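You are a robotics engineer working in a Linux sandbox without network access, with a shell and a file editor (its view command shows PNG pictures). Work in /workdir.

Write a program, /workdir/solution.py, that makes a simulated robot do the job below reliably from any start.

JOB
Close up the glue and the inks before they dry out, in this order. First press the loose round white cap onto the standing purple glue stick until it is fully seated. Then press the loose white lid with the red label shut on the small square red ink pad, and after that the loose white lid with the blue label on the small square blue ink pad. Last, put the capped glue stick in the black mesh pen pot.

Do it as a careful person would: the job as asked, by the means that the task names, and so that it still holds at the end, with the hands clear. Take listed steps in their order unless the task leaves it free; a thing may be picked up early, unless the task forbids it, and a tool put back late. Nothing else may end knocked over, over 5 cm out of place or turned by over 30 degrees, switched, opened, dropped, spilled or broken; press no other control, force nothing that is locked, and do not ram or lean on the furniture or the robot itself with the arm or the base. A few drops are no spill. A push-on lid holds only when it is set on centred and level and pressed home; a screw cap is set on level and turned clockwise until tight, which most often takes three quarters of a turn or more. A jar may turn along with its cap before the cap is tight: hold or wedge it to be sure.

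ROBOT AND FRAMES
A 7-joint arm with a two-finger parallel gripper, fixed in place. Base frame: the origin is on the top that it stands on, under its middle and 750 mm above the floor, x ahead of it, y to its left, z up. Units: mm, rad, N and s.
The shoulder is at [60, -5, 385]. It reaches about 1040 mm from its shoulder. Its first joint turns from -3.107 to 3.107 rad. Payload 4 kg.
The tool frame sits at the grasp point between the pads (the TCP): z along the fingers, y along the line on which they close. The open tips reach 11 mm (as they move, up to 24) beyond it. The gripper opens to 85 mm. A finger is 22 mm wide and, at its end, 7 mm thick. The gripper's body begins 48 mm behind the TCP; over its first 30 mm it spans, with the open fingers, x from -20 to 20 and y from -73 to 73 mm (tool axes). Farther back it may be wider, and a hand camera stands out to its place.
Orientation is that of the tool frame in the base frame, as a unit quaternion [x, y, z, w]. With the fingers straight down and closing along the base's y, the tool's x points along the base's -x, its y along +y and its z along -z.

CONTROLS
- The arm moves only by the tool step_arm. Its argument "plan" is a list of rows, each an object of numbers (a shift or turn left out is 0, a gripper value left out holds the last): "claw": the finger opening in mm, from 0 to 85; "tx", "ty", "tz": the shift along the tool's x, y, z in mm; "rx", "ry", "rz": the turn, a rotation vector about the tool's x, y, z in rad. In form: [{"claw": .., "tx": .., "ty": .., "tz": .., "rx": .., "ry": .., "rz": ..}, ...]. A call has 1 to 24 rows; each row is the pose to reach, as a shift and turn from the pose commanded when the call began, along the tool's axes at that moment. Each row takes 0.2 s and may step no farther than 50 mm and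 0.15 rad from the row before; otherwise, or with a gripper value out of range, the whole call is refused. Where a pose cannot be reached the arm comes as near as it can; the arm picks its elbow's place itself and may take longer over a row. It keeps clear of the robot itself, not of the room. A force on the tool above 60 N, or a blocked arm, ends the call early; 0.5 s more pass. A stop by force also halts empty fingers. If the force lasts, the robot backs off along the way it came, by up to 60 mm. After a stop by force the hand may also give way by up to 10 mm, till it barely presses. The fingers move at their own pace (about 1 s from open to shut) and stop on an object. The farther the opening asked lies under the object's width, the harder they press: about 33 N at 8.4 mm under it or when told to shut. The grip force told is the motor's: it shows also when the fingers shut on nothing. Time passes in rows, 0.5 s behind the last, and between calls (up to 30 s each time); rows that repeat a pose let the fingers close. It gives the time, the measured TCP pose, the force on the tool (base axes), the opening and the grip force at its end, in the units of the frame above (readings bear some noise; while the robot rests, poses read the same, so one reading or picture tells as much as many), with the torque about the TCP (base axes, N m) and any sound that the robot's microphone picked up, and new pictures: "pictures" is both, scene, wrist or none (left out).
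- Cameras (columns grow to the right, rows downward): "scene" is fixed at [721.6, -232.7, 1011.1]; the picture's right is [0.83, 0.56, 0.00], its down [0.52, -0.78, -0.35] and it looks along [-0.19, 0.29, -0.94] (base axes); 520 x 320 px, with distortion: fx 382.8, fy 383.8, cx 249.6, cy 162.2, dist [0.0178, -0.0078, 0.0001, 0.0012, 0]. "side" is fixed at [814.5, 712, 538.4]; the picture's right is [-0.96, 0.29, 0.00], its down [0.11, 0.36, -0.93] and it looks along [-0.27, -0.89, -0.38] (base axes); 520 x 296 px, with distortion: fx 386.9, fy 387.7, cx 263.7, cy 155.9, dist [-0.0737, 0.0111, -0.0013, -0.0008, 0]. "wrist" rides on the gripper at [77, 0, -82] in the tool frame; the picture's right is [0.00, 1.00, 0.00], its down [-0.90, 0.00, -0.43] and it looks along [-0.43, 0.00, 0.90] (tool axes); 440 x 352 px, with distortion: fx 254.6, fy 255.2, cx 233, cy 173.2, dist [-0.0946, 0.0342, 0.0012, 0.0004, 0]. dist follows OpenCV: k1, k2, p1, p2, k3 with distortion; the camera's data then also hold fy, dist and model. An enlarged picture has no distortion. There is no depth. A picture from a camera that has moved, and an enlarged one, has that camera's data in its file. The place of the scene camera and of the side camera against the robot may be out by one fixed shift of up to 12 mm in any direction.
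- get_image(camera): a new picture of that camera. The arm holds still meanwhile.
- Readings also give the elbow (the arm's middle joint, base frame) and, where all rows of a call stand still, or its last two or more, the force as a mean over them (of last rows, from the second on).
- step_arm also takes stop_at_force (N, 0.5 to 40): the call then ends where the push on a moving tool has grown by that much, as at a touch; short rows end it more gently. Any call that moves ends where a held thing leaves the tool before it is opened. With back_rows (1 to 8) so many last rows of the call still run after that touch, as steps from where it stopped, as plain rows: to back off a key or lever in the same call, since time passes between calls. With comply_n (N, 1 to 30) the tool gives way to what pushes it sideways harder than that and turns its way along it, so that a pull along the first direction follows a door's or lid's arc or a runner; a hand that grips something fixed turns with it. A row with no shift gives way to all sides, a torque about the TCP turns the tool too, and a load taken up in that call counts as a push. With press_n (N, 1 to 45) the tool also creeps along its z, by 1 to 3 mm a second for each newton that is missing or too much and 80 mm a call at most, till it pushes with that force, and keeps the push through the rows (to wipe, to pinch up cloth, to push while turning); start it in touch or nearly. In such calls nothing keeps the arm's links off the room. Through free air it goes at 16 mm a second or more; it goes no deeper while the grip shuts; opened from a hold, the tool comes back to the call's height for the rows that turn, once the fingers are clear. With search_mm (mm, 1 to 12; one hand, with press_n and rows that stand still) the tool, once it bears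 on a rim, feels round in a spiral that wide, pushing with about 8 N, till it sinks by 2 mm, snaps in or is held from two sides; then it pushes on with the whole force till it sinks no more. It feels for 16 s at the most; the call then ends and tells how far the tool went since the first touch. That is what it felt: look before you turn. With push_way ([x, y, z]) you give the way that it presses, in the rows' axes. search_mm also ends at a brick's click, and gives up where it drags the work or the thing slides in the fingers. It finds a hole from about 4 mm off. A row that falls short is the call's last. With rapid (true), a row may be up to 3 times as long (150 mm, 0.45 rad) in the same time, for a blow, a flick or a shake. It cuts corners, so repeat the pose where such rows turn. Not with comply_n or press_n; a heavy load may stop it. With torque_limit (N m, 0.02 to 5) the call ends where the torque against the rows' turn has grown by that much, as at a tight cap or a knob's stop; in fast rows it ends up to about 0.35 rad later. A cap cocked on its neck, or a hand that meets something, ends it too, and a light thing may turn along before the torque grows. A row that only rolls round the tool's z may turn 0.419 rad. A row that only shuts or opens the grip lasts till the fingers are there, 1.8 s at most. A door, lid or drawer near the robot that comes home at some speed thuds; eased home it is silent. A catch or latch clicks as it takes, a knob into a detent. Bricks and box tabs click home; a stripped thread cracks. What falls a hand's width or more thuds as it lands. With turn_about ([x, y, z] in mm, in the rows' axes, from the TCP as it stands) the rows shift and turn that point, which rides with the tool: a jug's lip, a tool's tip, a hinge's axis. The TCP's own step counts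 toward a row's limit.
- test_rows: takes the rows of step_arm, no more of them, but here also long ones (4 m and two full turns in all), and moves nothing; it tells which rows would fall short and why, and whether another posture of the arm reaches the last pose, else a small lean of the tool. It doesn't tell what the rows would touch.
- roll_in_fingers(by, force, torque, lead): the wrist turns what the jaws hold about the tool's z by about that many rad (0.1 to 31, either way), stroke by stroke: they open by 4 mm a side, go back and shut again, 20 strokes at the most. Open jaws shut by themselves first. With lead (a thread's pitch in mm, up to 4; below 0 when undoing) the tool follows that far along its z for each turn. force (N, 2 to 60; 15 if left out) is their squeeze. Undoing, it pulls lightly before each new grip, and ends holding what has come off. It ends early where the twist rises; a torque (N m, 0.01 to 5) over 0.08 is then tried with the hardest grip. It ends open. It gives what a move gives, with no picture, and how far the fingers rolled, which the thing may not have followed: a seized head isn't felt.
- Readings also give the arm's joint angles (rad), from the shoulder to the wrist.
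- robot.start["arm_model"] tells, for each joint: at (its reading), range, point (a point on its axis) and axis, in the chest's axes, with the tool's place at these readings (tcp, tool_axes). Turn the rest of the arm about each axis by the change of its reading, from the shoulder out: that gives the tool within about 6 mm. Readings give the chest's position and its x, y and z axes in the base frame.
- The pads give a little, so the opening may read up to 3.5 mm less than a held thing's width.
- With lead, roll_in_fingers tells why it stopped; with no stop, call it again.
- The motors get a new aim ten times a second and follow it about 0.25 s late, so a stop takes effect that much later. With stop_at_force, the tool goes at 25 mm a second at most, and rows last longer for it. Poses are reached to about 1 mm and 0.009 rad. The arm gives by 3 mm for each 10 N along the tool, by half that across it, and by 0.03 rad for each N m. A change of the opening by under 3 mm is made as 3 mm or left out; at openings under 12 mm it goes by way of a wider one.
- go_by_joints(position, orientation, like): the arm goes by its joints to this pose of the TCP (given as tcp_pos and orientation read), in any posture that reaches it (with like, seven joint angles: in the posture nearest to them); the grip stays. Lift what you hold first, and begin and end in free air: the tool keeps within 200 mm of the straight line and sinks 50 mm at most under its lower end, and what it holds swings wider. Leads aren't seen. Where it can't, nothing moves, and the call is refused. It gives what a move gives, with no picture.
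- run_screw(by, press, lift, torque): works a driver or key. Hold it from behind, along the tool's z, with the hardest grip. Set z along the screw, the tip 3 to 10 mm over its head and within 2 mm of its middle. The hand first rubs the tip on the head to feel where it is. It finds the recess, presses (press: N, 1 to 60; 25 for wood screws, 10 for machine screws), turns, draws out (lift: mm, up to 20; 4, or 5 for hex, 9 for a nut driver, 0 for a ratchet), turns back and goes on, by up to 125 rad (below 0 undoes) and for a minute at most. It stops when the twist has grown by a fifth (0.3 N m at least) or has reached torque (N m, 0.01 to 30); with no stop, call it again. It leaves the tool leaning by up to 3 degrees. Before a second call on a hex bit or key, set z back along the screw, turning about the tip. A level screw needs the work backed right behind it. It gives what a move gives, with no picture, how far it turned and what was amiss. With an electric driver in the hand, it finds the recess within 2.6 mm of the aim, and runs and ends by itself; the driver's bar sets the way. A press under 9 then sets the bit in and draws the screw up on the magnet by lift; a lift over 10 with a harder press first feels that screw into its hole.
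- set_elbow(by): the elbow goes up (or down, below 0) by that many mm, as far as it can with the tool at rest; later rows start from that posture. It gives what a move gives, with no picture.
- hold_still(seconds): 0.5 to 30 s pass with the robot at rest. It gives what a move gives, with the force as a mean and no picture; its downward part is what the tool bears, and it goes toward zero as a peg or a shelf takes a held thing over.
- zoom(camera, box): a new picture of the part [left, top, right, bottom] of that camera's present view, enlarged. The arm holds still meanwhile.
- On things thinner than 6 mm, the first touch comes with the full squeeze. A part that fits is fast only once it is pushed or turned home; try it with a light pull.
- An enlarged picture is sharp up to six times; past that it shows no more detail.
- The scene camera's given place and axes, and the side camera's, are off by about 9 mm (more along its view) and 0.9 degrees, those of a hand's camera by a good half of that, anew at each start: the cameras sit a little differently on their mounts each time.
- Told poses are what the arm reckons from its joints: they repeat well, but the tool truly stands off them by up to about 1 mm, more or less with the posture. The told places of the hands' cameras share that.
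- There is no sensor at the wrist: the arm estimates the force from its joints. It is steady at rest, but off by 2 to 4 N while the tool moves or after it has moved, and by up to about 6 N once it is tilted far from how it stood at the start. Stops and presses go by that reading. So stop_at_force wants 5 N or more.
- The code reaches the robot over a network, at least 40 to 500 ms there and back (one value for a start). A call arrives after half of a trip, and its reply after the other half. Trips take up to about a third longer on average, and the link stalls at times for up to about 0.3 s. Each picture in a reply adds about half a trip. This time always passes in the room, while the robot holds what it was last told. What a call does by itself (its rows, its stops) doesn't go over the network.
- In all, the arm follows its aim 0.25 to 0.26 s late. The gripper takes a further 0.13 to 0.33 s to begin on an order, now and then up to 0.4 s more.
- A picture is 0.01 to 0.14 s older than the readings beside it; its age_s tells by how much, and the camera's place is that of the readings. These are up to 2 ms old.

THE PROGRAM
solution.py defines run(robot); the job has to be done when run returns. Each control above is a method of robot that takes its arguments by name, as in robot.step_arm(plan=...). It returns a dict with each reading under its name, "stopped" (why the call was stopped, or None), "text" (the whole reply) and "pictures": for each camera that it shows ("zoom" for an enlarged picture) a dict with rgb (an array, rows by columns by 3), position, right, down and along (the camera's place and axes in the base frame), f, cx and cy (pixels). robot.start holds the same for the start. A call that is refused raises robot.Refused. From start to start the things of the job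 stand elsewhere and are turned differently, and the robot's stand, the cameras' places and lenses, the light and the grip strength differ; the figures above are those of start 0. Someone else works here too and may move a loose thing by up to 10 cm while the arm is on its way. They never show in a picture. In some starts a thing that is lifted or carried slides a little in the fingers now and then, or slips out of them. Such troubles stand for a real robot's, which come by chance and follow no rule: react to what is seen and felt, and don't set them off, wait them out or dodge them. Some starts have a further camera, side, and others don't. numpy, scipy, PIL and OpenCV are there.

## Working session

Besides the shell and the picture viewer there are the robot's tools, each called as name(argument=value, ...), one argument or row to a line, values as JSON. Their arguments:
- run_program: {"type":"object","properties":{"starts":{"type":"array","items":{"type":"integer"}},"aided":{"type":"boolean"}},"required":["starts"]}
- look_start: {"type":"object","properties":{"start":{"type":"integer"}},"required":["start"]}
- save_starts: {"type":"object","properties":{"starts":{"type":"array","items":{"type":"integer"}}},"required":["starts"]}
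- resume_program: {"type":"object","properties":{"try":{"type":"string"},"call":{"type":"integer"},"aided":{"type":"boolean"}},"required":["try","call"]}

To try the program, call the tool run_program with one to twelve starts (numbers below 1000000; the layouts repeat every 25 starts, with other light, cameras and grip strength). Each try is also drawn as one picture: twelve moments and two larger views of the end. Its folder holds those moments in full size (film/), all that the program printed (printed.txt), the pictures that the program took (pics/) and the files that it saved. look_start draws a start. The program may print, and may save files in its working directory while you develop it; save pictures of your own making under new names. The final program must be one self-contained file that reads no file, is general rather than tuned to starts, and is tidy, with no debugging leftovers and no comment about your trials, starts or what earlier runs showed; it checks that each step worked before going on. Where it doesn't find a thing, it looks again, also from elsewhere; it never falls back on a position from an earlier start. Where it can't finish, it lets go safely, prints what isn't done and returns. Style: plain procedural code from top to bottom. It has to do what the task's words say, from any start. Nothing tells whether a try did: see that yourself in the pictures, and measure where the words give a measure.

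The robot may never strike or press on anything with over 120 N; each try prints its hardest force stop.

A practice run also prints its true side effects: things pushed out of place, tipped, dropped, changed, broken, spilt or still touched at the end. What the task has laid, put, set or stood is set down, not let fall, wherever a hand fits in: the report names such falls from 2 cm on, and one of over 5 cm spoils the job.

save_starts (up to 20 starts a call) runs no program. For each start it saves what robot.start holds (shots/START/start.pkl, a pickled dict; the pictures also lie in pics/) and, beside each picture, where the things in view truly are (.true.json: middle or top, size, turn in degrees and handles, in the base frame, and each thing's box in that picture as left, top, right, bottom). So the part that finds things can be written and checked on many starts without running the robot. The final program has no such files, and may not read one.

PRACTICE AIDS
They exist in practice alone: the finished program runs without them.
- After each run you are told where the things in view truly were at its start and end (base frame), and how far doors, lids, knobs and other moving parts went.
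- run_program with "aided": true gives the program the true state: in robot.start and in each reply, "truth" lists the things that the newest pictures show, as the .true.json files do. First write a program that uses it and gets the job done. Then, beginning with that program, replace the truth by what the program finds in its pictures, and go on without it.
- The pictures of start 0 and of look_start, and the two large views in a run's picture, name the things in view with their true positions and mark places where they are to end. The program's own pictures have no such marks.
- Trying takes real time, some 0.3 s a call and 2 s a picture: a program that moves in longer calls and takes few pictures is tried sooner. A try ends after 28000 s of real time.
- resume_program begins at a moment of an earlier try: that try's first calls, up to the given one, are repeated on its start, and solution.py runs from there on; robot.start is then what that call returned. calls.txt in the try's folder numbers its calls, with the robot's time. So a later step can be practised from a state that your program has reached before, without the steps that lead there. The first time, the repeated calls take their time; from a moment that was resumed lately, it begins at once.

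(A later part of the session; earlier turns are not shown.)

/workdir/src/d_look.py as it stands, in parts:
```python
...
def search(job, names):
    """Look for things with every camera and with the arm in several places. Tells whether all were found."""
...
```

run_program(
  starts=[45,5,4,7],
  aided=true,
)

```text
start 45: the program ran to its end; ended at 2251 s after 1046 calls; force stops 0; side effects: none; picture: runs/055_start45/film.png
truly, at the start (base frame, mm): purple glue stick middle [627.0, 550.0, 44.0], turned -53.0 degrees; red ink pad middle [422.0, 407.0, 10.0], turned -166.0 degrees; blue ink pad middle [346.0, 239.0, 10.0], turned -34.0 degrees; pen pot middle [559.0, 400.0, 49.0], turned 121.0 degrees; purple glue stick cap middle [467.0, 325.0, 15.0], turned -135.0 degrees; blue ink pad lid middle [247.0, 233.0, 6.0], turned -135.0 degrees; red ink pad lid middle [339.0, 127.0, 6.0], turned -135.0 degrees; small acrylic block middle [542.0, 137.0, 12.0], turned -130.0 degrees
truly, at the end (base frame, mm): purple glue stick middle [627.0, 550.0, 44.0], turned -53.0 degrees; red ink pad middle [422.0, 407.0, 10.0], turned -166.0 degrees; blue ink pad middle [346.0, 239.0, 10.0], turned -34.0 degrees; pen pot middle [559.0, 400.0, 49.0], turned 121.0 degrees; red ink pad lid middle [339.0, 127.0, 6.0], turned -135.0 degrees; blue ink pad lid middle [247.0, 233.0, 6.0], turned -135.0 degrees; stamp scrubbing pad middle [290.0, -21.0, 7.0], turned -135.0 degrees; small acrylic block middle [542.0, 137.0, 12.0], turned -130.0 degrees; black ink pad middle [549.0, 12.0, 11.0], turned -153.0 degrees; purple glue stick cap middle [467.0, 325.0, 15.0], turned -135.0 degrees; black ink pad lid middle [549.0, 12.0, 6.0], turned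 -153.0 degrees; dog stamp middle [616.0, 90.0, 19.0], turned -135.0 degrees; stamp case lid middle [392.0, -130.0, 16.0], turned to -0.0 degrees (shut 0.0, open 178.0); bone stamp middle [436.0, -115.0, 6.0], turned -135.0 degrees; large acrylic block middle [615.0, 87.0, 9.0], turned 45.0 degrees; stamp case middle [390.0, -128.0, 5.0], turned -135.0 degrees
truly, parts that move: stamping platform lid turns from 0 (shut) to 180 (open) degrees: -0.3 at the start, -0.3 to -0.3 on the way, -0.3 at the end; stamp case lid turns from 0 (shut) to 178 (open) degrees: -0 at the start, -0 to -0 on the way, -0 at the end; mister pump head slides from 0 (shut) to 5 (open) mm: -0 at the start, -0 to -0 on the way, -0 at the end; heat tool switch slides from 0 (shut) to 14 (open) mm: 0 at the start, 0 to 0 on the way, 0 at the end
Not done: cap the glue stick; shut the red ink pad; shut the blue ink pad; put the glue stick in the pot.

start 5: the program ran to its end; ended at 868 s after 449 calls; force stops 0; side effects: none; picture: runs/055_start5/film.png
truly, at the start (base frame, mm): purple glue stick middle [864.0, 92.0, 44.0], turned 4.0 degrees; red ink pad middle [571.0, -182.0, 10.0], turned -70.0 degrees; blue ink pad middle [568.0, -79.0, 10.0], turned -114.0 degrees; pen pot middle [820.0, 20.0, 49.0], turned -1.0 degrees; black ink pad middle [496.0, -380.0, 11.0], turned 161.0 degrees; black ink pad lid middle [496.0, -380.0, 6.0], turned 161.0 degrees; small acrylic block middle [580.0, -286.0, 12.0], turned -175.0 degrees; dog stamp middle [598.0, -372.0, 19.0], turned 180.0 degrees; red ink pad lid middle [430.0, -150.0, 6.0], turned 180.0 degrees; bone stamp middle [327.0, -390.0, 6.0], turned 180.0 degrees; large acrylic block middle [597.0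, -373.0, 9.0], turned 0.0 degrees; stamp case lid middle [285.0, -369.0, 16.0], turned to -0.0 degrees (shut 0.0, open 178.0); bowl stamp middle [285.0, -344.0, 6.0], turned 180.0 degrees; stamp scrubbing pad middle [290.0, -220.0, 7.0], turned 180.0 degrees; stamp case middle [285.0, -367.0, 5.0], turned 180.0 degrees; mister pump head middle [125.0, -350.0, 111.0], slid to -0.0 (shut 0.0, open 5.0)
truly, at the end (base frame, mm): purple glue stick middle [864.0, 92.0, 44.0], turned 4.0 degrees; red ink pad middle [571.0, -182.0, 10.0], turned -70.0 degrees; blue ink pad middle [568.0, -79.0, 10.0], turned -114.0 degrees; pen pot middle [820.0, 20.0, 49.0], turned -1.0 degrees; black ink pad middle [496.0, -380.0, 11.0], turned 161.0 degrees; black ink pad lid middle [496.0, -380.0, 6.0], turned 161.0 degrees; dog stamp middle [598.0, -372.0, 19.0], turned 180.0 degrees; small acrylic block middle [580.0, -286.0, 12.0], turned -175.0 degrees; large acrylic block middle [597.0, -373.0, 9.0], turned 0.0 degrees; stamp case lid middle [285.0, -369.0, 16.0], turned to -0.0 degrees (shut 0.0, open 178.0); stamp case middle [285.0, -367.0, 5.0], turned 180.0 degrees; long acrylic block middle [490.0, -536.0, 9.0], turned 174.0 degrees; red ink pad lid middle [430.0, -150.0, 6.0], turned 180.0 degrees; stamp scrubbing pad middle [290.0, -220.0, 7.0], turned 180.0 degrees; paw stamp middle [575.0, -533.0, 19.0], turned 180.0 degrees; heart stamp middle [245.0, -388.0, 6.0], turned 180.0 degrees
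truly, parts that move: stamp case lid turns from 0 (shut) to 178 (open) degrees: -0 at the start, -0 to -0 on the way, -0 at the end; mister pump head slides from 0 (shut) to 5 (open) mm: -0 at the start, -0 to -0 on the way, -0 at the end; heat tool switch slides from 0 (shut) to 14 (open) mm: 0 at the start, 0 to 0 on the way, 0 at the end; desk lamp switch slides from 0 (shut) to 2 (open) mm: -0 at the start, -0 to -0 on the way, -0 at the end
Not done: cap the glue stick; shut the red ink pad; shut the blue ink pad; put the glue stick in the pot.

start 4: the program ran to its end; ended at 1219 s after 524 calls; force stops 0; side effects: none; picture: runs/055_start4/film.png
truly, at the start (base frame, mm): purple glue stick middle [658.0, 334.0, 44.0], turned 66.0 degrees; red ink pad middle [345.0, 410.0, 10.0], turned 119.0 degrees; blue ink pad middle [222.0, 437.0, 10.0], turned -93.0 degrees; pen pot middle [662.0, 607.0, 49.0], turned -92.0 degrees
truly, at the end (base frame, mm): purple glue stick middle [658.0, 334.0, 44.0], turned 66.0 degrees; red ink pad middle [345.0, 410.0, 10.0], turned 119.0 degrees; blue ink pad middle [222.0, 437.0, 10.0], turned -93.0 degrees; pen pot middle [662.0, 607.0, 49.0], turned -92.0 degrees; small acrylic block middle [471.0, 137.0, 12.0], turned -130.0 degrees; dog stamp middle [545.0, 90.0, 19.0], turned -135.0 degrees; large acrylic block middle [544.0, 87.0, 9.0], turned 45.0 degrees; black ink pad middle [478.0, 12.0, 11.0], turned -154.0 degrees; black ink pad lid middle [478.0, 12.0, 6.0], turned -153.0 degrees; white card scrap middle [561.0, 232.0, 0.0], its own corners [[570.0, 300.0, 0.0], [493.0, 224.0, 0.0], [552.0, 164.0, 0.0], [629.0, 240.0, 0.0]], 100% lying open; purple glue stick cap middle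 [396.0, 325.0, 15.0], turned -135.0 degrees; square acrylic block middle [641.0, -40.0, 9.0], turned 45.0 degrees; red ink pad lid middle [269.0, 127.0, 6.0], turned -135.0 degrees; long acrylic block middle [584.0, -103.0, 9.0], turned -141.0 degrees; gold ink pad lid middle [727.0, 11.0, 18.0], turned -156.0 degrees; gold ink pad middle [727.0, 11.0, 10.0], turned -156.0 degrees
truly, parts that move: stamping platform lid turns from 0 (shut) to 180 (open) degrees: -0.3 at the start, -0.3 to -0.3 on the way, -0.3 at the end; stamp case lid turns from 0 (shut) to 178 (open) degrees: -0 at the start, -0 to -0 on the way, -0 at the end
Not done: cap the glue stick; shut the red ink pad; shut the blue ink pad; put the glue stick in the pot.

start 7: the program ran to its end; ended at 1645 s after 784 calls; force stops 0; side effects: none; picture: runs/055_start7/film.png
truly, at the start (base frame, mm): purple glue stick middle [342.0, -287.0, 44.0], turned -123.0 degrees; red ink pad middle [193.0, -599.0, 10.0], turned -61.0 degrees; blue ink pad middle [164.0, -426.0, 10.0], turned 120.0 degrees; pen pot middle [-2.0, -225.0, 49.0], turned 127.0 degrees; white card scrap middle [283.0, -389.0, 0.0], its own corners [[241.0, -335.0, 0.0], [241.0, -443.0, 0.0], [325.0, -444.0, 0.0], [325.0, -336.0, 0.0]], 100% lying open; dog stamp middle [372.0, -502.0, 19.0], turned -90.0 degrees; small acrylic block middle [286.0, -520.0, 12.0], turned -85.0 degrees; large acrylic block middle [373.0, -503.0, 9.0], turned 90.0 degrees; purple glue stick cap middle [100.0, -440.0, 15.0], turned -90.0 degrees; black ink pad middle [379.0, -603.0, 11.0], turned -109.0 degrees; black ink pad lid middle [379.0, -603.0, 6.0], turned -109.0 degrees; brown ink pad lid middle [522.0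, -338.0, 18.0], turned -57.0 degrees; brown ink pad middle [522.0, -338.0, 10.0], turned -57.0 degrees; paw stamp middle [533.0, -525.0, 19.0], turned -90.0 degrees; gold ink pad lid middle [556.0, -428.0, 18.0], turned -111.0 degrees; square acrylic block middle [532.0, -525.0, 9.0], turned 90.0 degrees
truly, at the end (base frame, mm): purple glue stick middle [342.0, -287.0, 44.0], turned -123.0 degrees; red ink pad middle [193.0, -599.0, 10.0], turned -61.0 degrees; blue ink pad middle [164.0, -426.0, 10.0], turned 120.0 degrees; pen pot middle [-2.0, -225.0, 49.0], turned 127.0 degrees; purple glue stick cap middle [100.0, -440.0, 15.0], turned -90.0 degrees; white card scrap middle [283.0, -389.0, 0.0], its own corners [[241.0, -335.0, 0.0], [241.0, -443.0, 0.0], [325.0, -444.0, 0.0], [325.0, -336.0, 0.0]], 100% lying open; small acrylic block middle [286.0, -520.0, 12.0], turned -85.0 degrees; dog stamp middle [372.0, -502.0, 19.0], turned -90.0 degrees; large acrylic block middle [373.0, -503.0, 9.0], turned 90.0 degrees
truly, parts that move: stamping platform lid turns from 0 (shut) to 180 (open) degrees: -0.3 at the start, -0.3 to -0.3 on the way, -0.3 at the end; stamp case lid turns from 0 (shut) to 178 (open) degrees: -0 at the start, -0 to -0 on the way, -0 at the end; mister pump head slides from 0 (shut) to 5 (open) mm: -0 at the start, -0 to -0 on the way, -0 at the end; gift box roof turns from 0 (shut) to 200 (open) degrees: -0 at the start, -0 to -0 on the way, -0 at the end; heart punch lever turns from 0 (shut) to 15 (open) degrees: -0 at the start, -0 to -0 on the way, -0 at the end
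Not done: cap the glue stick; shut the red ink pad; shut the blue ink pad; put the glue stick in the pot.
```

```bash
cd /workdir && for s in 45 5 4 7; do echo "=== $s visits $(grep -c 'visit cap' runs/055_start$s/out.txt) searches $(grep -c '^ *search' runs/055_start$s/out.txt)"; grep -E "^ *(take| -> take|put_down|step)" runs/055_start$s/out.txt | cut -c1-130; done; python3 - <<'E'
import re,numpy as np
for s,(ang,sg) in {45:(45,-1),5:(0,-1),4:(45,-1),7:(-90,1)}.items():
    P=np.array([[float(x) for x in re.search(r"\[(.*?)\]",l)[1].split()] for l in open(f"runs/055_start{s}/joints.txt") if '[' in l])
    a=np.radians(ang); u=(P[:,0])*np.cos(a)+P[:,1]*np.sin(a); v=sg*(-(P[:,0])*np.sin(a)+P[:,1]*np.cos(a))
    k=np.argsort(-v)[:4]; print(s,"umin",u.min().round(),"deepest",[(round(u[i]),round(v[i]),round(P[i,2])) for i in k])
E
```

```text
=== 45 visits 86 searches 7
    take cap [266.3 235.   51.1] up-1.00 yaw135 swing[0. 0.] twist-86 w29
     -> take False 42.9
    take cap [267.9 237.1  52.1] up-1.00 yaw-45 swing[ 0. -0.] twist94 w29
     -> take False 43.3
    take cap [268.3 237.4  52.2] up-1.00 yaw44 swing[ 0. -0.] twist4 w24.96
     -> take False 39.5
    take cap [529.1  -3.5  27.9] up-1.00 yaw-63 swing[ 0. -0.] twist63 w29
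     -> take False 43.3
    take cap [535.3  21.3  26.4] up-0.82 yaw119 swing[-31.  15.] twist-116 w24.96
     -> take False 39.5
    take cap [535.5   6.1  26.4] up-0.82 yaw27 swing[-15. -31.] twist-26 w24.96
     -> take False 39.1
    take cap [529.6  -4.4  28.2] up-1.00 yaw27 swing[0. 0.] twist-27 w24.96
     -> take False 39.5
    take cap [356.9 127.2  34.5] up-1.00 yaw-44 swing[ 0. -0.] twist67 w29
     -> take False 43.7
    take cap [537.2 129.2  26.4] up-0.82 yaw-40 swing[ 29. -20.] twist56 w24.96
     -> take False 38.4
    take cap [532.6   6.6  23.2] up-0.57 yaw27 swing[25. 49.] twist-26 w24.96
     -> take False 38.8
    take cap [530.   11.9  27.1] up-0.91 yaw26 swing[-11. -23.] twist-25 w24.96
     -> take False 38.8
    take cap [360.6 126.9  48.5] up-1.00 yaw-43 swing[ 0. -0.] twist66 w29
     -> take False 42.9
=== 5 visits 40 searches 3
  take cap [809.7  30.2 130.8] up-0.80 yaw-20 swing[17. 33.] twist16 w25
   -> take False 38.7
  take cap [831.3  30.6 117.9] up-0.89 yaw-62 swing[-5. 26.] twist62 w25
   -> take False 39.2
  take cap [823.2  41.9 121.6] up-0.97 yaw124 swing[ 8. 13.] twist-121 w25
   -> take False 39.6
    take cap [ 501.5 -358.2   23.2] up-0.57 yaw-109 swing[-52.  18.] twist70 w24.96
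     -> take False 39.2
    take cap [ 496.1 -361.3   26.4] up-0.82 yaw71 swing[-33.  12.] twist-111 w24.96
     -> take False 39.6
    take cap [ 501.9 -370.    27.3] up-0.91 yaw-19 swing[ -9. -23.] twist-21 w24.96
     -> take False 39.2
    take cap [ 484.5 -396.2   26.4] up-0.82 yaw-109 swing[ 32. -14.] twist66 w24.96
     -> take False 38.7
    take cap [ 496.5 -380.    26.4] up-0.82 yaw-108 swing[ 32. -13.] twist67 w24.96
     -> take False 38.7
    take cap [ 501.6 -378.8   27.1] up-0.91 yaw-108 swing[23. -9.] twist68 w24.96
     -> take False 38.7
    take cap [ 491.1 -374.2   23.2] up-0.57 yaw-108 swing[-51.  21.] twist67 w24.96
     -> take False 39.2
    take cap [ 474.  -363.9   23.2] up-0.57 yaw-108 swing[-51.  22.] twist67 w24.96
     -> take False 39.2
    take cap [ 468.4 -379.6   26.4] up-0.82 yaw-109 swing[ 32. -14.] twist66 w24.96
     -> take False 38.5
    take cap [ 494.4 -381.6   26.4] up-0.82 yaw-110 swing[ 33. -13.] twist69 w24.96
     -> take False 39.2
    take cap [ 493.3 -381.5   26.4] up-0.82 yaw-100 swing[ 30. -18.] twist59 w24.96
     -> take False 38.7
    take cap [ 489.7 -362.2   23.2] up-0.57 yaw-19 swing[20. 51.] twist-21 w24.96
     -> take False 39.2
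=== 4 visits 45 searches 4
step {} [ 89.4 450.5 411.9] F [ 0.4 -0.2  0.1]  stopped in row 10: the arm was blocked (arm near the robot's body); the commanded 
    take cap [492.4  29.3  26.4] up-0.82 yaw120 swing[-31.  16.] twist-117 w24.96
     -> take False 38.5
    take cap [466.1  14.4  28. ] up-1.00 yaw30 swing[0. 0.] twist-28 w29
      step {'stop_at_force': 7} [465.3  16.7  39.9] F [ 0.7 -0.7  0.9]  stopped in row 9: the force on the tool changed by as much
     -> take False 43.2
    take cap [473.8   5.7  26.4] up-0.82 yaw-51 swing[ 27. -22.] twist52 w24.96
     -> take False 38.5
    take cap [479.1   7.2  23.2] up-0.57 yaw131 swing[ 42. -36.] twist-130 w24.96
     -> take False 38.9
    take cap [478.2  11.2  26.4] up-0.82 yaw-48 swing[ 27. -23.] twist49 w24.96
     -> take False 39.2
    take cap [476.5  12.6  27.1] up-0.91 yaw-48 swing[ 19. -16.] twist50 w24.96
     -> take False 39.2
    take cap [478.4  11.   26.4] up-0.82 yaw-48 swing[ 27. -23.] twist49 w24.96
     -> take False 38.9
    take cap [480.8   8.   23.2] up-0.57 yaw132 swing[ 41. -36.] twist-131 w24.96
     -> take False 38.9
    take cap [466.3   1.3  26.4] up-0.82 yaw26 swing[-15. -31.] twist-26 w24.96
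     -> take False 39.6
    take cap [475.6   9.3  26.4] up-0.82 yaw-60 swing[ 31. -17.] twist61 w24.96
     -> take False 38.9
    take cap [464.8  -1.1  27.2] up-0.91 yaw26 swing[-11. -22.] twist-27 w24.96
     -> take False 39.2
    take cap [476.8 142.4  26.4] up-0.82 yaw-41 swing[ 30. -18.] twist60 w24.96
     -> take False 38.9
=== 7 visits 61 searches 8
    take cap [ 158.3 -666.8   38.3] up-0.42 yaw-89 swing[-9. 64.] twist8 w24.96
     -> take False 39.1
    take cap [ 163.4 -667.8   46.8] up-0.42 yaw-90 swing[-10.  64.] twist9 w24.96
     -> take False 39.6
    take cap [ 375.4 -600.1   28.6] up-1.00 yaw-109 swing[ 0. -0.] twist46 w24.96
     -> take False 39.6
    take cap [  20.1 -672.2   37.1] up-1.00 yaw-89 swing[0. 0.] twist-4 w24.96
     -> take False 38.4
    take cap [  20.2 -672.4   36.9] up-1.00 yaw-179 swing[ 0. -0.] twist86 w29
     -> take False 42.8
    take cap [  19.9 -672.5   36.8] up-1.00 yaw1 swing[0. 0.] twist-94 w29
     -> take False 43.2
    take cap [ 363.6 -626.9   28.5] up-1.00 yaw-19 swing[0. 0.] twist-45 w24.96
     -> take False 39.6
    take cap [ 361.5 -624.1   28.4] up-1.00 yaw-108 swing[ 0. -0.] twist44 w29
     -> take False 42.8
    take cap [ 375.1 -572.7   23.2] up-0.57 yaw-19 swing[37. 41.] twist-42 w24.96
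     -> take False 39.1
    take cap [ 371.2 -571.5   26.4] up-0.82 yaw161 swing[24. 26.] twist137 w24.96
     -> take False 39.1
    take cap [ 367.1 -609.8   23.2] up-0.57 yaw-108 swing[-39.  39.] twist45 w24.96
     -> take False 38.9
45 umin 136.0 deepest [(364, 428, 196), (358, 409, 198), (365, 408, 197), (368, 407, 198)]
5 umin 116.0 deepest [(116, 437, 200), (476, 421, 135), (476, 420, 64), (476, 420, 144)]
4 umin 283.0 deepest [(344, 371, 49), (341, 371, 135), (342, 371, 49), (341, 371, 142)]
7 umin -49.0 deepest [(354, 582, 202), (562, 431, 197), (591, 404, 201), (584, 401, 201)]
```

```bash
cd /workdir && cat build.sh && sh build.sh && awk 'length>120' solution.py | wc -l && wc -l solution.py && python3 -c "import ast;ast.parse(open('solution.py').read())" && cp solution.py final_v3.py && sed -n 1,330p solution.py
```

```text
cat src/a_head.py src/b_vision.py src/c_motion.py src/d_look.py src/e_task.py "$@" > solution.py
python3 -c "import ast;ast.parse(open('solution.py').read())"
0
1562 solution.py
"""Cap the glue stick, shut the red and the blue ink pad, and put the stick in the pen pot.

The fixed cameras tell roughly where things are. The hand camera, calibrated on the fingers,
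then fits a model of each thing to the edges in its picture, on the table and in the grip.
Poses are 4 x 4 matrices in the base frame; lengths are in mm, forces in N.
"""
from itertools import product
from types import SimpleNamespace

import cv2
import numpy as np
from scipy.ndimage import maximum_filter, maximum_filter1d
from scipy.spatial.distance import cdist
from scipy.spatial.transform import Rotation

UP = np.array([0.0, 0.0, 1.0])


# ---------------------------------------------------------------- poses

def pose(position, axes=np.eye(3)):
    result = np.eye(4)
    result[:3, :3], result[:3, 3] = axes, position
    return result


def shift(x=0.0, y=0.0, z=0.0):
    return pose([x, y, z])


def turn(x=0.0, y=0.0, z=0.0):
    return pose([0, 0, 0], cv2.Rodrigues(np.array([x, y, z], float))[0])


def inverse(frame):
    return pose(-frame[:3, :3].T @ frame[:3, 3], frame[:3, :3].T)


def carry_points(frame, points):
    return np.asarray(points, float) @ frame[:3, :3].T + frame[:3, 3]


def nudged(frame, step, pivot):
    """The frame shifted by step[:3] and turned by step[3:] about a point, along the base's axes."""
    return shift(*(pivot + step[:3])) @ turn(*step[3:]) @ shift(*-pivot) @ frame


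def rotation_vector(frame):
    return Rotation.from_matrix(frame[:3, :3]).as_rotvec()


def yaw_of(frame):
    return np.arctan2(frame[1, 0], frame[0, 0])


def is_upright(frame):
    return frame[2, 2] > 0.75


def unit(vectors):
    return vectors / np.maximum(np.linalg.norm(vectors, axis=-1, keepdims=True), 1e-9)


def ramp(value, low, high):
    return np.clip((value - low) / (high - low), 0, 1)


def apart(a, b):
    """Distance between two poses over the table."""
    return np.linalg.norm(a[:2, 3] - b[:2, 3])


# ---------------------------------------------------------------- the things

def round_levels(*levels):
    return [(radius, radius, height) for radius, height in levels]


# A shape is a stack of rounded squares (half width, corner radius, height) over its foot.
# A hollow is the same, from its mouth inward.
LID = [(25, 8.1, 0), (25, 8.1, 10.5), (23.5, 6.6, 12)]
LID_HOLLOW = [(22.6, 5.7, 0), (22.6, 5.7, 10)]
LABEL = [(-18.95, -18.95, 12.17), (18.95, -18.95, 12.17), (18.95, -2.27, 12.17), (-18.95, -2.27, 12.17)]
PAD = [(25, 8.1, 1.2), (25, 8.1, 11), (24.45, 7.5, 12), (21.05, 4.6, 12), (20.55, 4.6, 15.3),
       (18, 3.1, 15.3), (18, 3.1, 18.95), (17, 2.2, 20)]
CAP = round_levels((12.48, 0), (12.48, 28), (11.46, 29))
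CAP_HOLLOW = round_levels((10.8, 0), (10.8, 27))
BARREL = round_levels((12, 0), (12, 9.6), (12.43, 9.6), (12.43, 68))
STICK = BARREL + round_levels((9.74, 68), (9.74, 81.9), (8.37, 81.9), (8.2, 86.9))
CAPPED = BARREL + round_levels((12.48, 96), (11.46, 97))
POT = round_levels((39.9, 1), (41.1, 96.2))
POT_HOLLOW = round_levels((38.2, 96.5), (38.3, 89), (38.2, 4.2))

UPRIGHT, ON_SIDE, UPSIDE_DOWN = np.eye(4), turn(x=np.pi / 2), turn(x=np.pi)


def thing(shape, hollow, hold, good, *looks):
    """Hold is the height to grip it at, good the least score that counts as seeing it.

    A look is a way it may rest, the colour that marks it then, that colour's middle and size,
    and the turn in degrees after which it looks the same. The first look is the upright one.
    Sag is the room kept under it in case it slides down in the fingers.
    """
    return SimpleNamespace(shape=shape, hollow=hollow, hold=hold, good=good, looks=looks, colour=looks[0][1],
                           round=shape[0][0] == shape[0][1], width=2 * max(shape)[0],
                           height=shape[-1][2], sag=shape[-1][2] / 6)


def glue_stick(shape, hold):
    return thing(shape, [], hold, 0.44, (UPRIGHT, "purple", (0, 0, 50), 28, 1),
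                 (ON_SIDE, "purple", (0, 0, 36), 36, 360))


def lid(colour):
    return thing(LID, LID_HOLLOW, 6, 0.54, (UPRIGHT, colour, (0, -10.6, 12), 26, 360),
                 (UPSIDE_DOWN, "bright", (0, 0, 6), 48, 90))


def pad(colour):
    return thing(PAD, [], None, 0.38, (UPRIGHT, colour, (0, 0, 12), 50, 90))


THINGS = {
    "cap": thing(CAP, CAP_HOLLOW, 15, 0.62, (UPRIGHT, "bright", (0, 0, 29), 23, 1),
                 (ON_SIDE, "bright", (0, 0, 14), 26, 360),
                 (UPSIDE_DOWN, "bright", (0, 0, 8), 26, 1), (UPSIDE_DOWN, "dim", (0, 0, 0), 22, 1)),
    "stick": glue_stick(STICK, 52),
    "capped stick": glue_stick(CAPPED, 83),
    "red lid": lid("red"),
    "blue lid": lid("blue"),
    "red pad": pad("red"),
    "blue pad": pad("blue"),
    "pot": thing(POT, POT_HOLLOW, 86, 0.37, (UPRIGHT, "dark", (0, 0, 30), 80, 1)),
}

# What each loose thing goes on or in; the height of its foot when it is home and just before
# it enters the fit; and how closely it has to be centred there.
HOME = {
    "cap": SimpleNamespace(base="stick", seat=68, entry=84.5, slack=0.35),
    "red lid": SimpleNamespace(base="red pad", seat=12, entry=18.5, slack=0.5),
    "blue lid": SimpleNamespace(base="blue pad", seat=12, entry=18.5, slack=0.5),
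    "capped stick": SimpleNamespace(base="pot", seat=4, entry=100, slack=3),
}


# ---------------------------------------------------------------- pictures

def camera_pose(picture):
    u, _, v = np.linalg.svd(np.column_stack([picture["right"], picture["down"], picture["along"]]))
    return pose(picture["position"], u @ v)


def make_view(picture, camera):
    """A picture with its camera, and how well each pixel fits each colour."""
    rgb = cv2.GaussianBlur(np.asarray(picture["rgb"], np.float32), (0, 0), 0.7)
    lit = rgb[::3, ::3].reshape(-1, 3)
    plain = lit[(lit.min(1) > 0.72 * lit.max(1)) & (lit.max(1) > 0.45 * np.percentile(lit, 80))]
    grey = np.median(plain if len(plain) > 50 else lit, axis=0)
    r, g, b = np.moveaxis(np.log((rgb + 8) / (grey + 8)), 2, 0)
    light = (r + g + b) / 3
    tint = np.maximum(np.maximum(r, g), b) - np.minimum(np.minimum(r, g), b)
    colours = {
        "red": ramp(r - np.maximum(g, b), 0.15, 0.7) * ramp(g - b, 0.35, 0.15),
        "blue": ramp(b - r, 0.2, 0.7) * ramp(g - r, 0.03, 0.2) * ramp(b - g, 0.08, 0.25),
        "purple": ramp(b - g, 0.06, 0.28) * ramp(g - r, 0.12, 0.0) * ramp(b - r, -0.02, 0.08),
        "pale": ramp(tint, 0.32, 0.18) * ramp(light, -1.0, -0.6),
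        "dark": ramp(light, -0.25, -0.65) * ramp(tint, 0.35, 0.2),
        "bright": light - tint,
        "dim": -light - tint,
    }
    return SimpleNamespace(rgb=rgb, colours=colours, camera=camera, free=np.ones(light.shape, np.float32),
                           focal=np.array([picture["f"], picture.get("fy", picture["f"])]),
                           centre=np.array([picture["cx"], picture["cy"]]),
                           lens=picture.get("dist", np.zeros(5)))


def project(view, points):
    local = carry_points(inverse(view.camera), points)
    depth = np.maximum(local[..., 2], 1.0)
    x, y = local[..., 0] / depth, local[..., 1] / depth
    k1, k2, p1, p2, k3 = view.lens
    rr = np.minimum(x * x + y * y, 2.0)
    k = 1 + rr * (k1 + rr * (k2 + rr * k3))
    bent = [x * k + 2 * p1 * x * y + p2 * (rr + 2 * x * x), y * k + p1 * (rr + 2 * y * y) + 2 * p2 * x * y]
    return np.clip(np.stack(bent, -1) * view.focal + view.centre, -5000, 5000)


def pixels_per_mm(view, point):
    return view.focal[0] / max(carry_points(inverse(view.camera), point)[2], 20.0)


def sample(image, pixels, border=cv2.BORDER_REPLICATE):
    pixels = np.asarray(pixels, np.float32)
    grid = pixels if pixels.ndim == 3 else pixels[None]
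    values = cv2.remap(image, grid[..., 0], grid[..., 1], cv2.INTER_LINEAR, borderMode=border)
    return values if pixels.ndim == 3 else values[0]


def in_sight(view, pixels):
    return sample(view.free, pixels, cv2.BORDER_CONSTANT) > 0.9


def hide(view, points):
    """Leave out of the view what lies behind the hull of these points."""
    points = points[carry_points(inverse(view.camera), points)[:, 2] > 10]
    if len(points) > 2:
        cv2.fillConvexPoly(view.free, cv2.convexHull(np.rint(project(view, points)).astype(np.int32)), 0.0)


# ---------------------------------------------------------------- models

def ring(half, radius, height):
    """Points round one level of a shape, and their outward directions."""
    if half - radius < 0.01:
        angles = np.arange(48) * np.pi / 24
        corners = np.zeros((48, 2))
    else:
        angles = np.concatenate([np.radians([0] * 10 + [22.5, 45, 67.5]) + k * np.pi / 2 for k in range(4)])
        side = np.column_stack([np.ones(13), np.r_[np.linspace(-0.9, 0.9, 10), 1, 1, 1]])
        corners = np.vstack([side, side[:, ::-1] * [-1, 1], -side, side[:, ::-1] * [1, -1]])
    outward = np.column_stack([np.cos(angles), np.sin(angles), 0 * angles])
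    return np.column_stack([corners * (half - radius), height + 0 * angles]) + radius * outward, outward


def rings(levels):
    return np.vstack([ring(*level)[0] for level in levels])


def bulk(name, frame):
    return carry_points(frame, rings(THINGS[name].shape))


def middle(name, frame):
    return carry_points(frame, THINGS[name].height / 2 * UP)


def resting(name, attitude):
    """The pose in which a thing rests on the table in this attitude, with its middle over the origin."""
    return shift(*-middle(name, attitude)[:2], -min(bulk(name, attitude)[:, 2].min(), attitude[2, 3])) @ attitude


def outside_by(half, radius, points):
    """How far points lie outside a rounded square."""
    beyond = np.abs(points[..., :2]) - np.asarray(half - radius)[..., None]
    return np.linalg.norm(np.maximum(beyond, 0), axis=-1) - radius


def unhidden(name, points, eye):
    """Which points of a thing the thing itself does not hide from the eye."""
    half, radius, height = np.array(THINGS[name].shape, float).T
    height = height + 1e-4 * np.arange(len(height))
    steps = np.array([0.4, 0.8, 1.5, 2.5, 4, 6, 9, 13, 18, 24, 32, 42, 55, 70])
    probes = points[:, None] + unit(eye - points)[:, None] * steps[:, None]
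    z = probes[..., 2]
    solid = outside_by(np.interp(z, height, half), np.interp(z, height, radius), probes) < -0.05
    seen = ~(solid & (z > height[0] + 0.05) & (z < height[-1] - 0.05)).any(1)
    if THINGS[name].hollow:
        (half, radius, mouth), floor = THINGS[name].hollow[0], THINGS[name].hollow[-1][2]
        if (eye[2] - mouth) * (mouth - floor) > 0:
            exits = points + (eye - points) * ((mouth - points[:, 2]) / (eye[2] - points[:, 2] + 1e-6))[:, None]
            seen |= ((outside_by(half, radius, points) < 0.3) & (outside_by(half, radius, exits) < 0.01)
                     & ((points[:, 2] - floor) * (mouth - floor) >= 0))
    return seen


def line(start, end, count):
    return np.linspace(start, end, count), np.tile(unit(np.subtract(end, start)), (count, 1))


def outline(name, frame, view):
    """Points on the edges of a thing that the camera sees, and the edges' directions."""
    shape = THINGS[name].shape
    eye = carry_points(inverse(frame), view.camera[:3, 3])
    loops = [ring(*level) for level in shape + THINGS[name].hollow]
    edges = [(points, np.cross(UP, outward)) for points, outward in loops]
    for (half, radius, low), (_, _, high) in zip(shape, shape[1:]):
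        distance = np.hypot(*eye[:2])
        if half == radius and high - low > 5 and distance > radius + 3:
            for side in (-1, 1):
                angle = np.arctan2(eye[1], eye[0]) + side * np.arccos(radius / distance)
                x, y = radius * np.cos(angle), radius * np.sin(angle)
                edges.append(line((x, y, low + 1), (x, y, high - 1), int(np.clip((high - low) / 2, 6, 20))))
    if shape is LID:
        edges += [[part[1:-1] for part in line(a, b, 16)] for a, b in zip(LABEL, LABEL[1:] + LABEL[:1])]
    points, directions = (np.vstack(parts) for parts in zip(*edges))
    seen = unhidden(name, points, eye)
    return carry_points(frame, points[seen]), directions[seen] @ frame[:3, :3].T


def painted(name):
    """Patches of a thing's surface as (colour, points)."""
    shape, colour = THINGS[name].shape, THINGS[name].colour
    barrel = round_levels((12.5, 16), (12.5, 28), (12.5, 40), (12.5, 52), (12.5, 64))
    if shape is LID:
        label = [(x, y, 12.2) for x in np.linspace(-17, 17, 9) for y in (-17, -15.5, -10.6, -5.7, -4.2)]
        white = [(21.5, 5, 12.2), (25, 8.1, 6), (23.8, 7, 0), (7, 2, 9.9), (15, 3, 9.9)]
        return [(colour, np.array(label)), ("pale", rings(white)[::2])]
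    if shape is PAD:
        patches = [(colour, [(8, 2, 20), (15, 2, 20), (23, 6, 12), (25, 8.1, 7)])]
    elif shape is CAP:
        patches = [("pale", round_levels((4, 29), (9, 29), (12.5, 7), (12.5, 21), (11.6, 0)))]
    elif shape is POT:
        patches = [(colour, round_levels((39.6, 98), (40, 4), (15, 4.3), (30, 4.3)))]
    elif shape is STICK:
        patches = [(colour, barrel + round_levels((11.2, 68), (9.8, 75))), ("pale", round_levels((5, 87)))]
    else:
        patches = [(colour, barrel), ("pale", round_levels((6, 97), (12.5, 74), (12.5, 80), (12.5, 90)))]
    return [(paint, rings(levels)[::2]) for paint, levels in patches]


# ---------------------------------------------------------------- fitting

def edge_profiles(view, points, directions, pivot, reach):
    """For each model point: the edge strength across it, how a motion moves it across, and its share of the outline."""
    pixels = project(view, points)
    seen = in_sight(view, pixels)
    if seen.sum() < 20:
        return None
    points, pixels = points[seen], pixels[seen]
    along = unit(project(view, points + 0.1 * directions[seen]) - pixels)
    across = along[:, ::-1] * [-1, 1]
    slide = np.column_stack([((project(view, points + 0.1 * axis) - pixels) * across).sum(1) * 10
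                             for axis in np.eye(3)])
    offsets = np.arange(-np.ceil(reach) - 1, np.ceil(reach) + 1.1, 0.5)
    centres = pixels[:, None] + across[:, None] * offsets[:, None]
    spread = min(3.0, 1.2 * pixels_per_mm(view, pivot))
    colours = sum(sample(view.rgb, centres + t * along[:, None]) for t in np.linspace(-spread, spread, 5)) / 5
    strength = np.linalg.norm(np.gradient(colours, 0.5, axis=1), axis=2)
    crowding = np.exp(-cdist(pixels, pixels, "sqeuclidean") / (2.5 * pixels_per_mm(view, pivot)) ** 2).sum(1)
    return offsets, strength, np.hstack([slide, np.cross(points - pivot, slide)]), 1 / crowding
```

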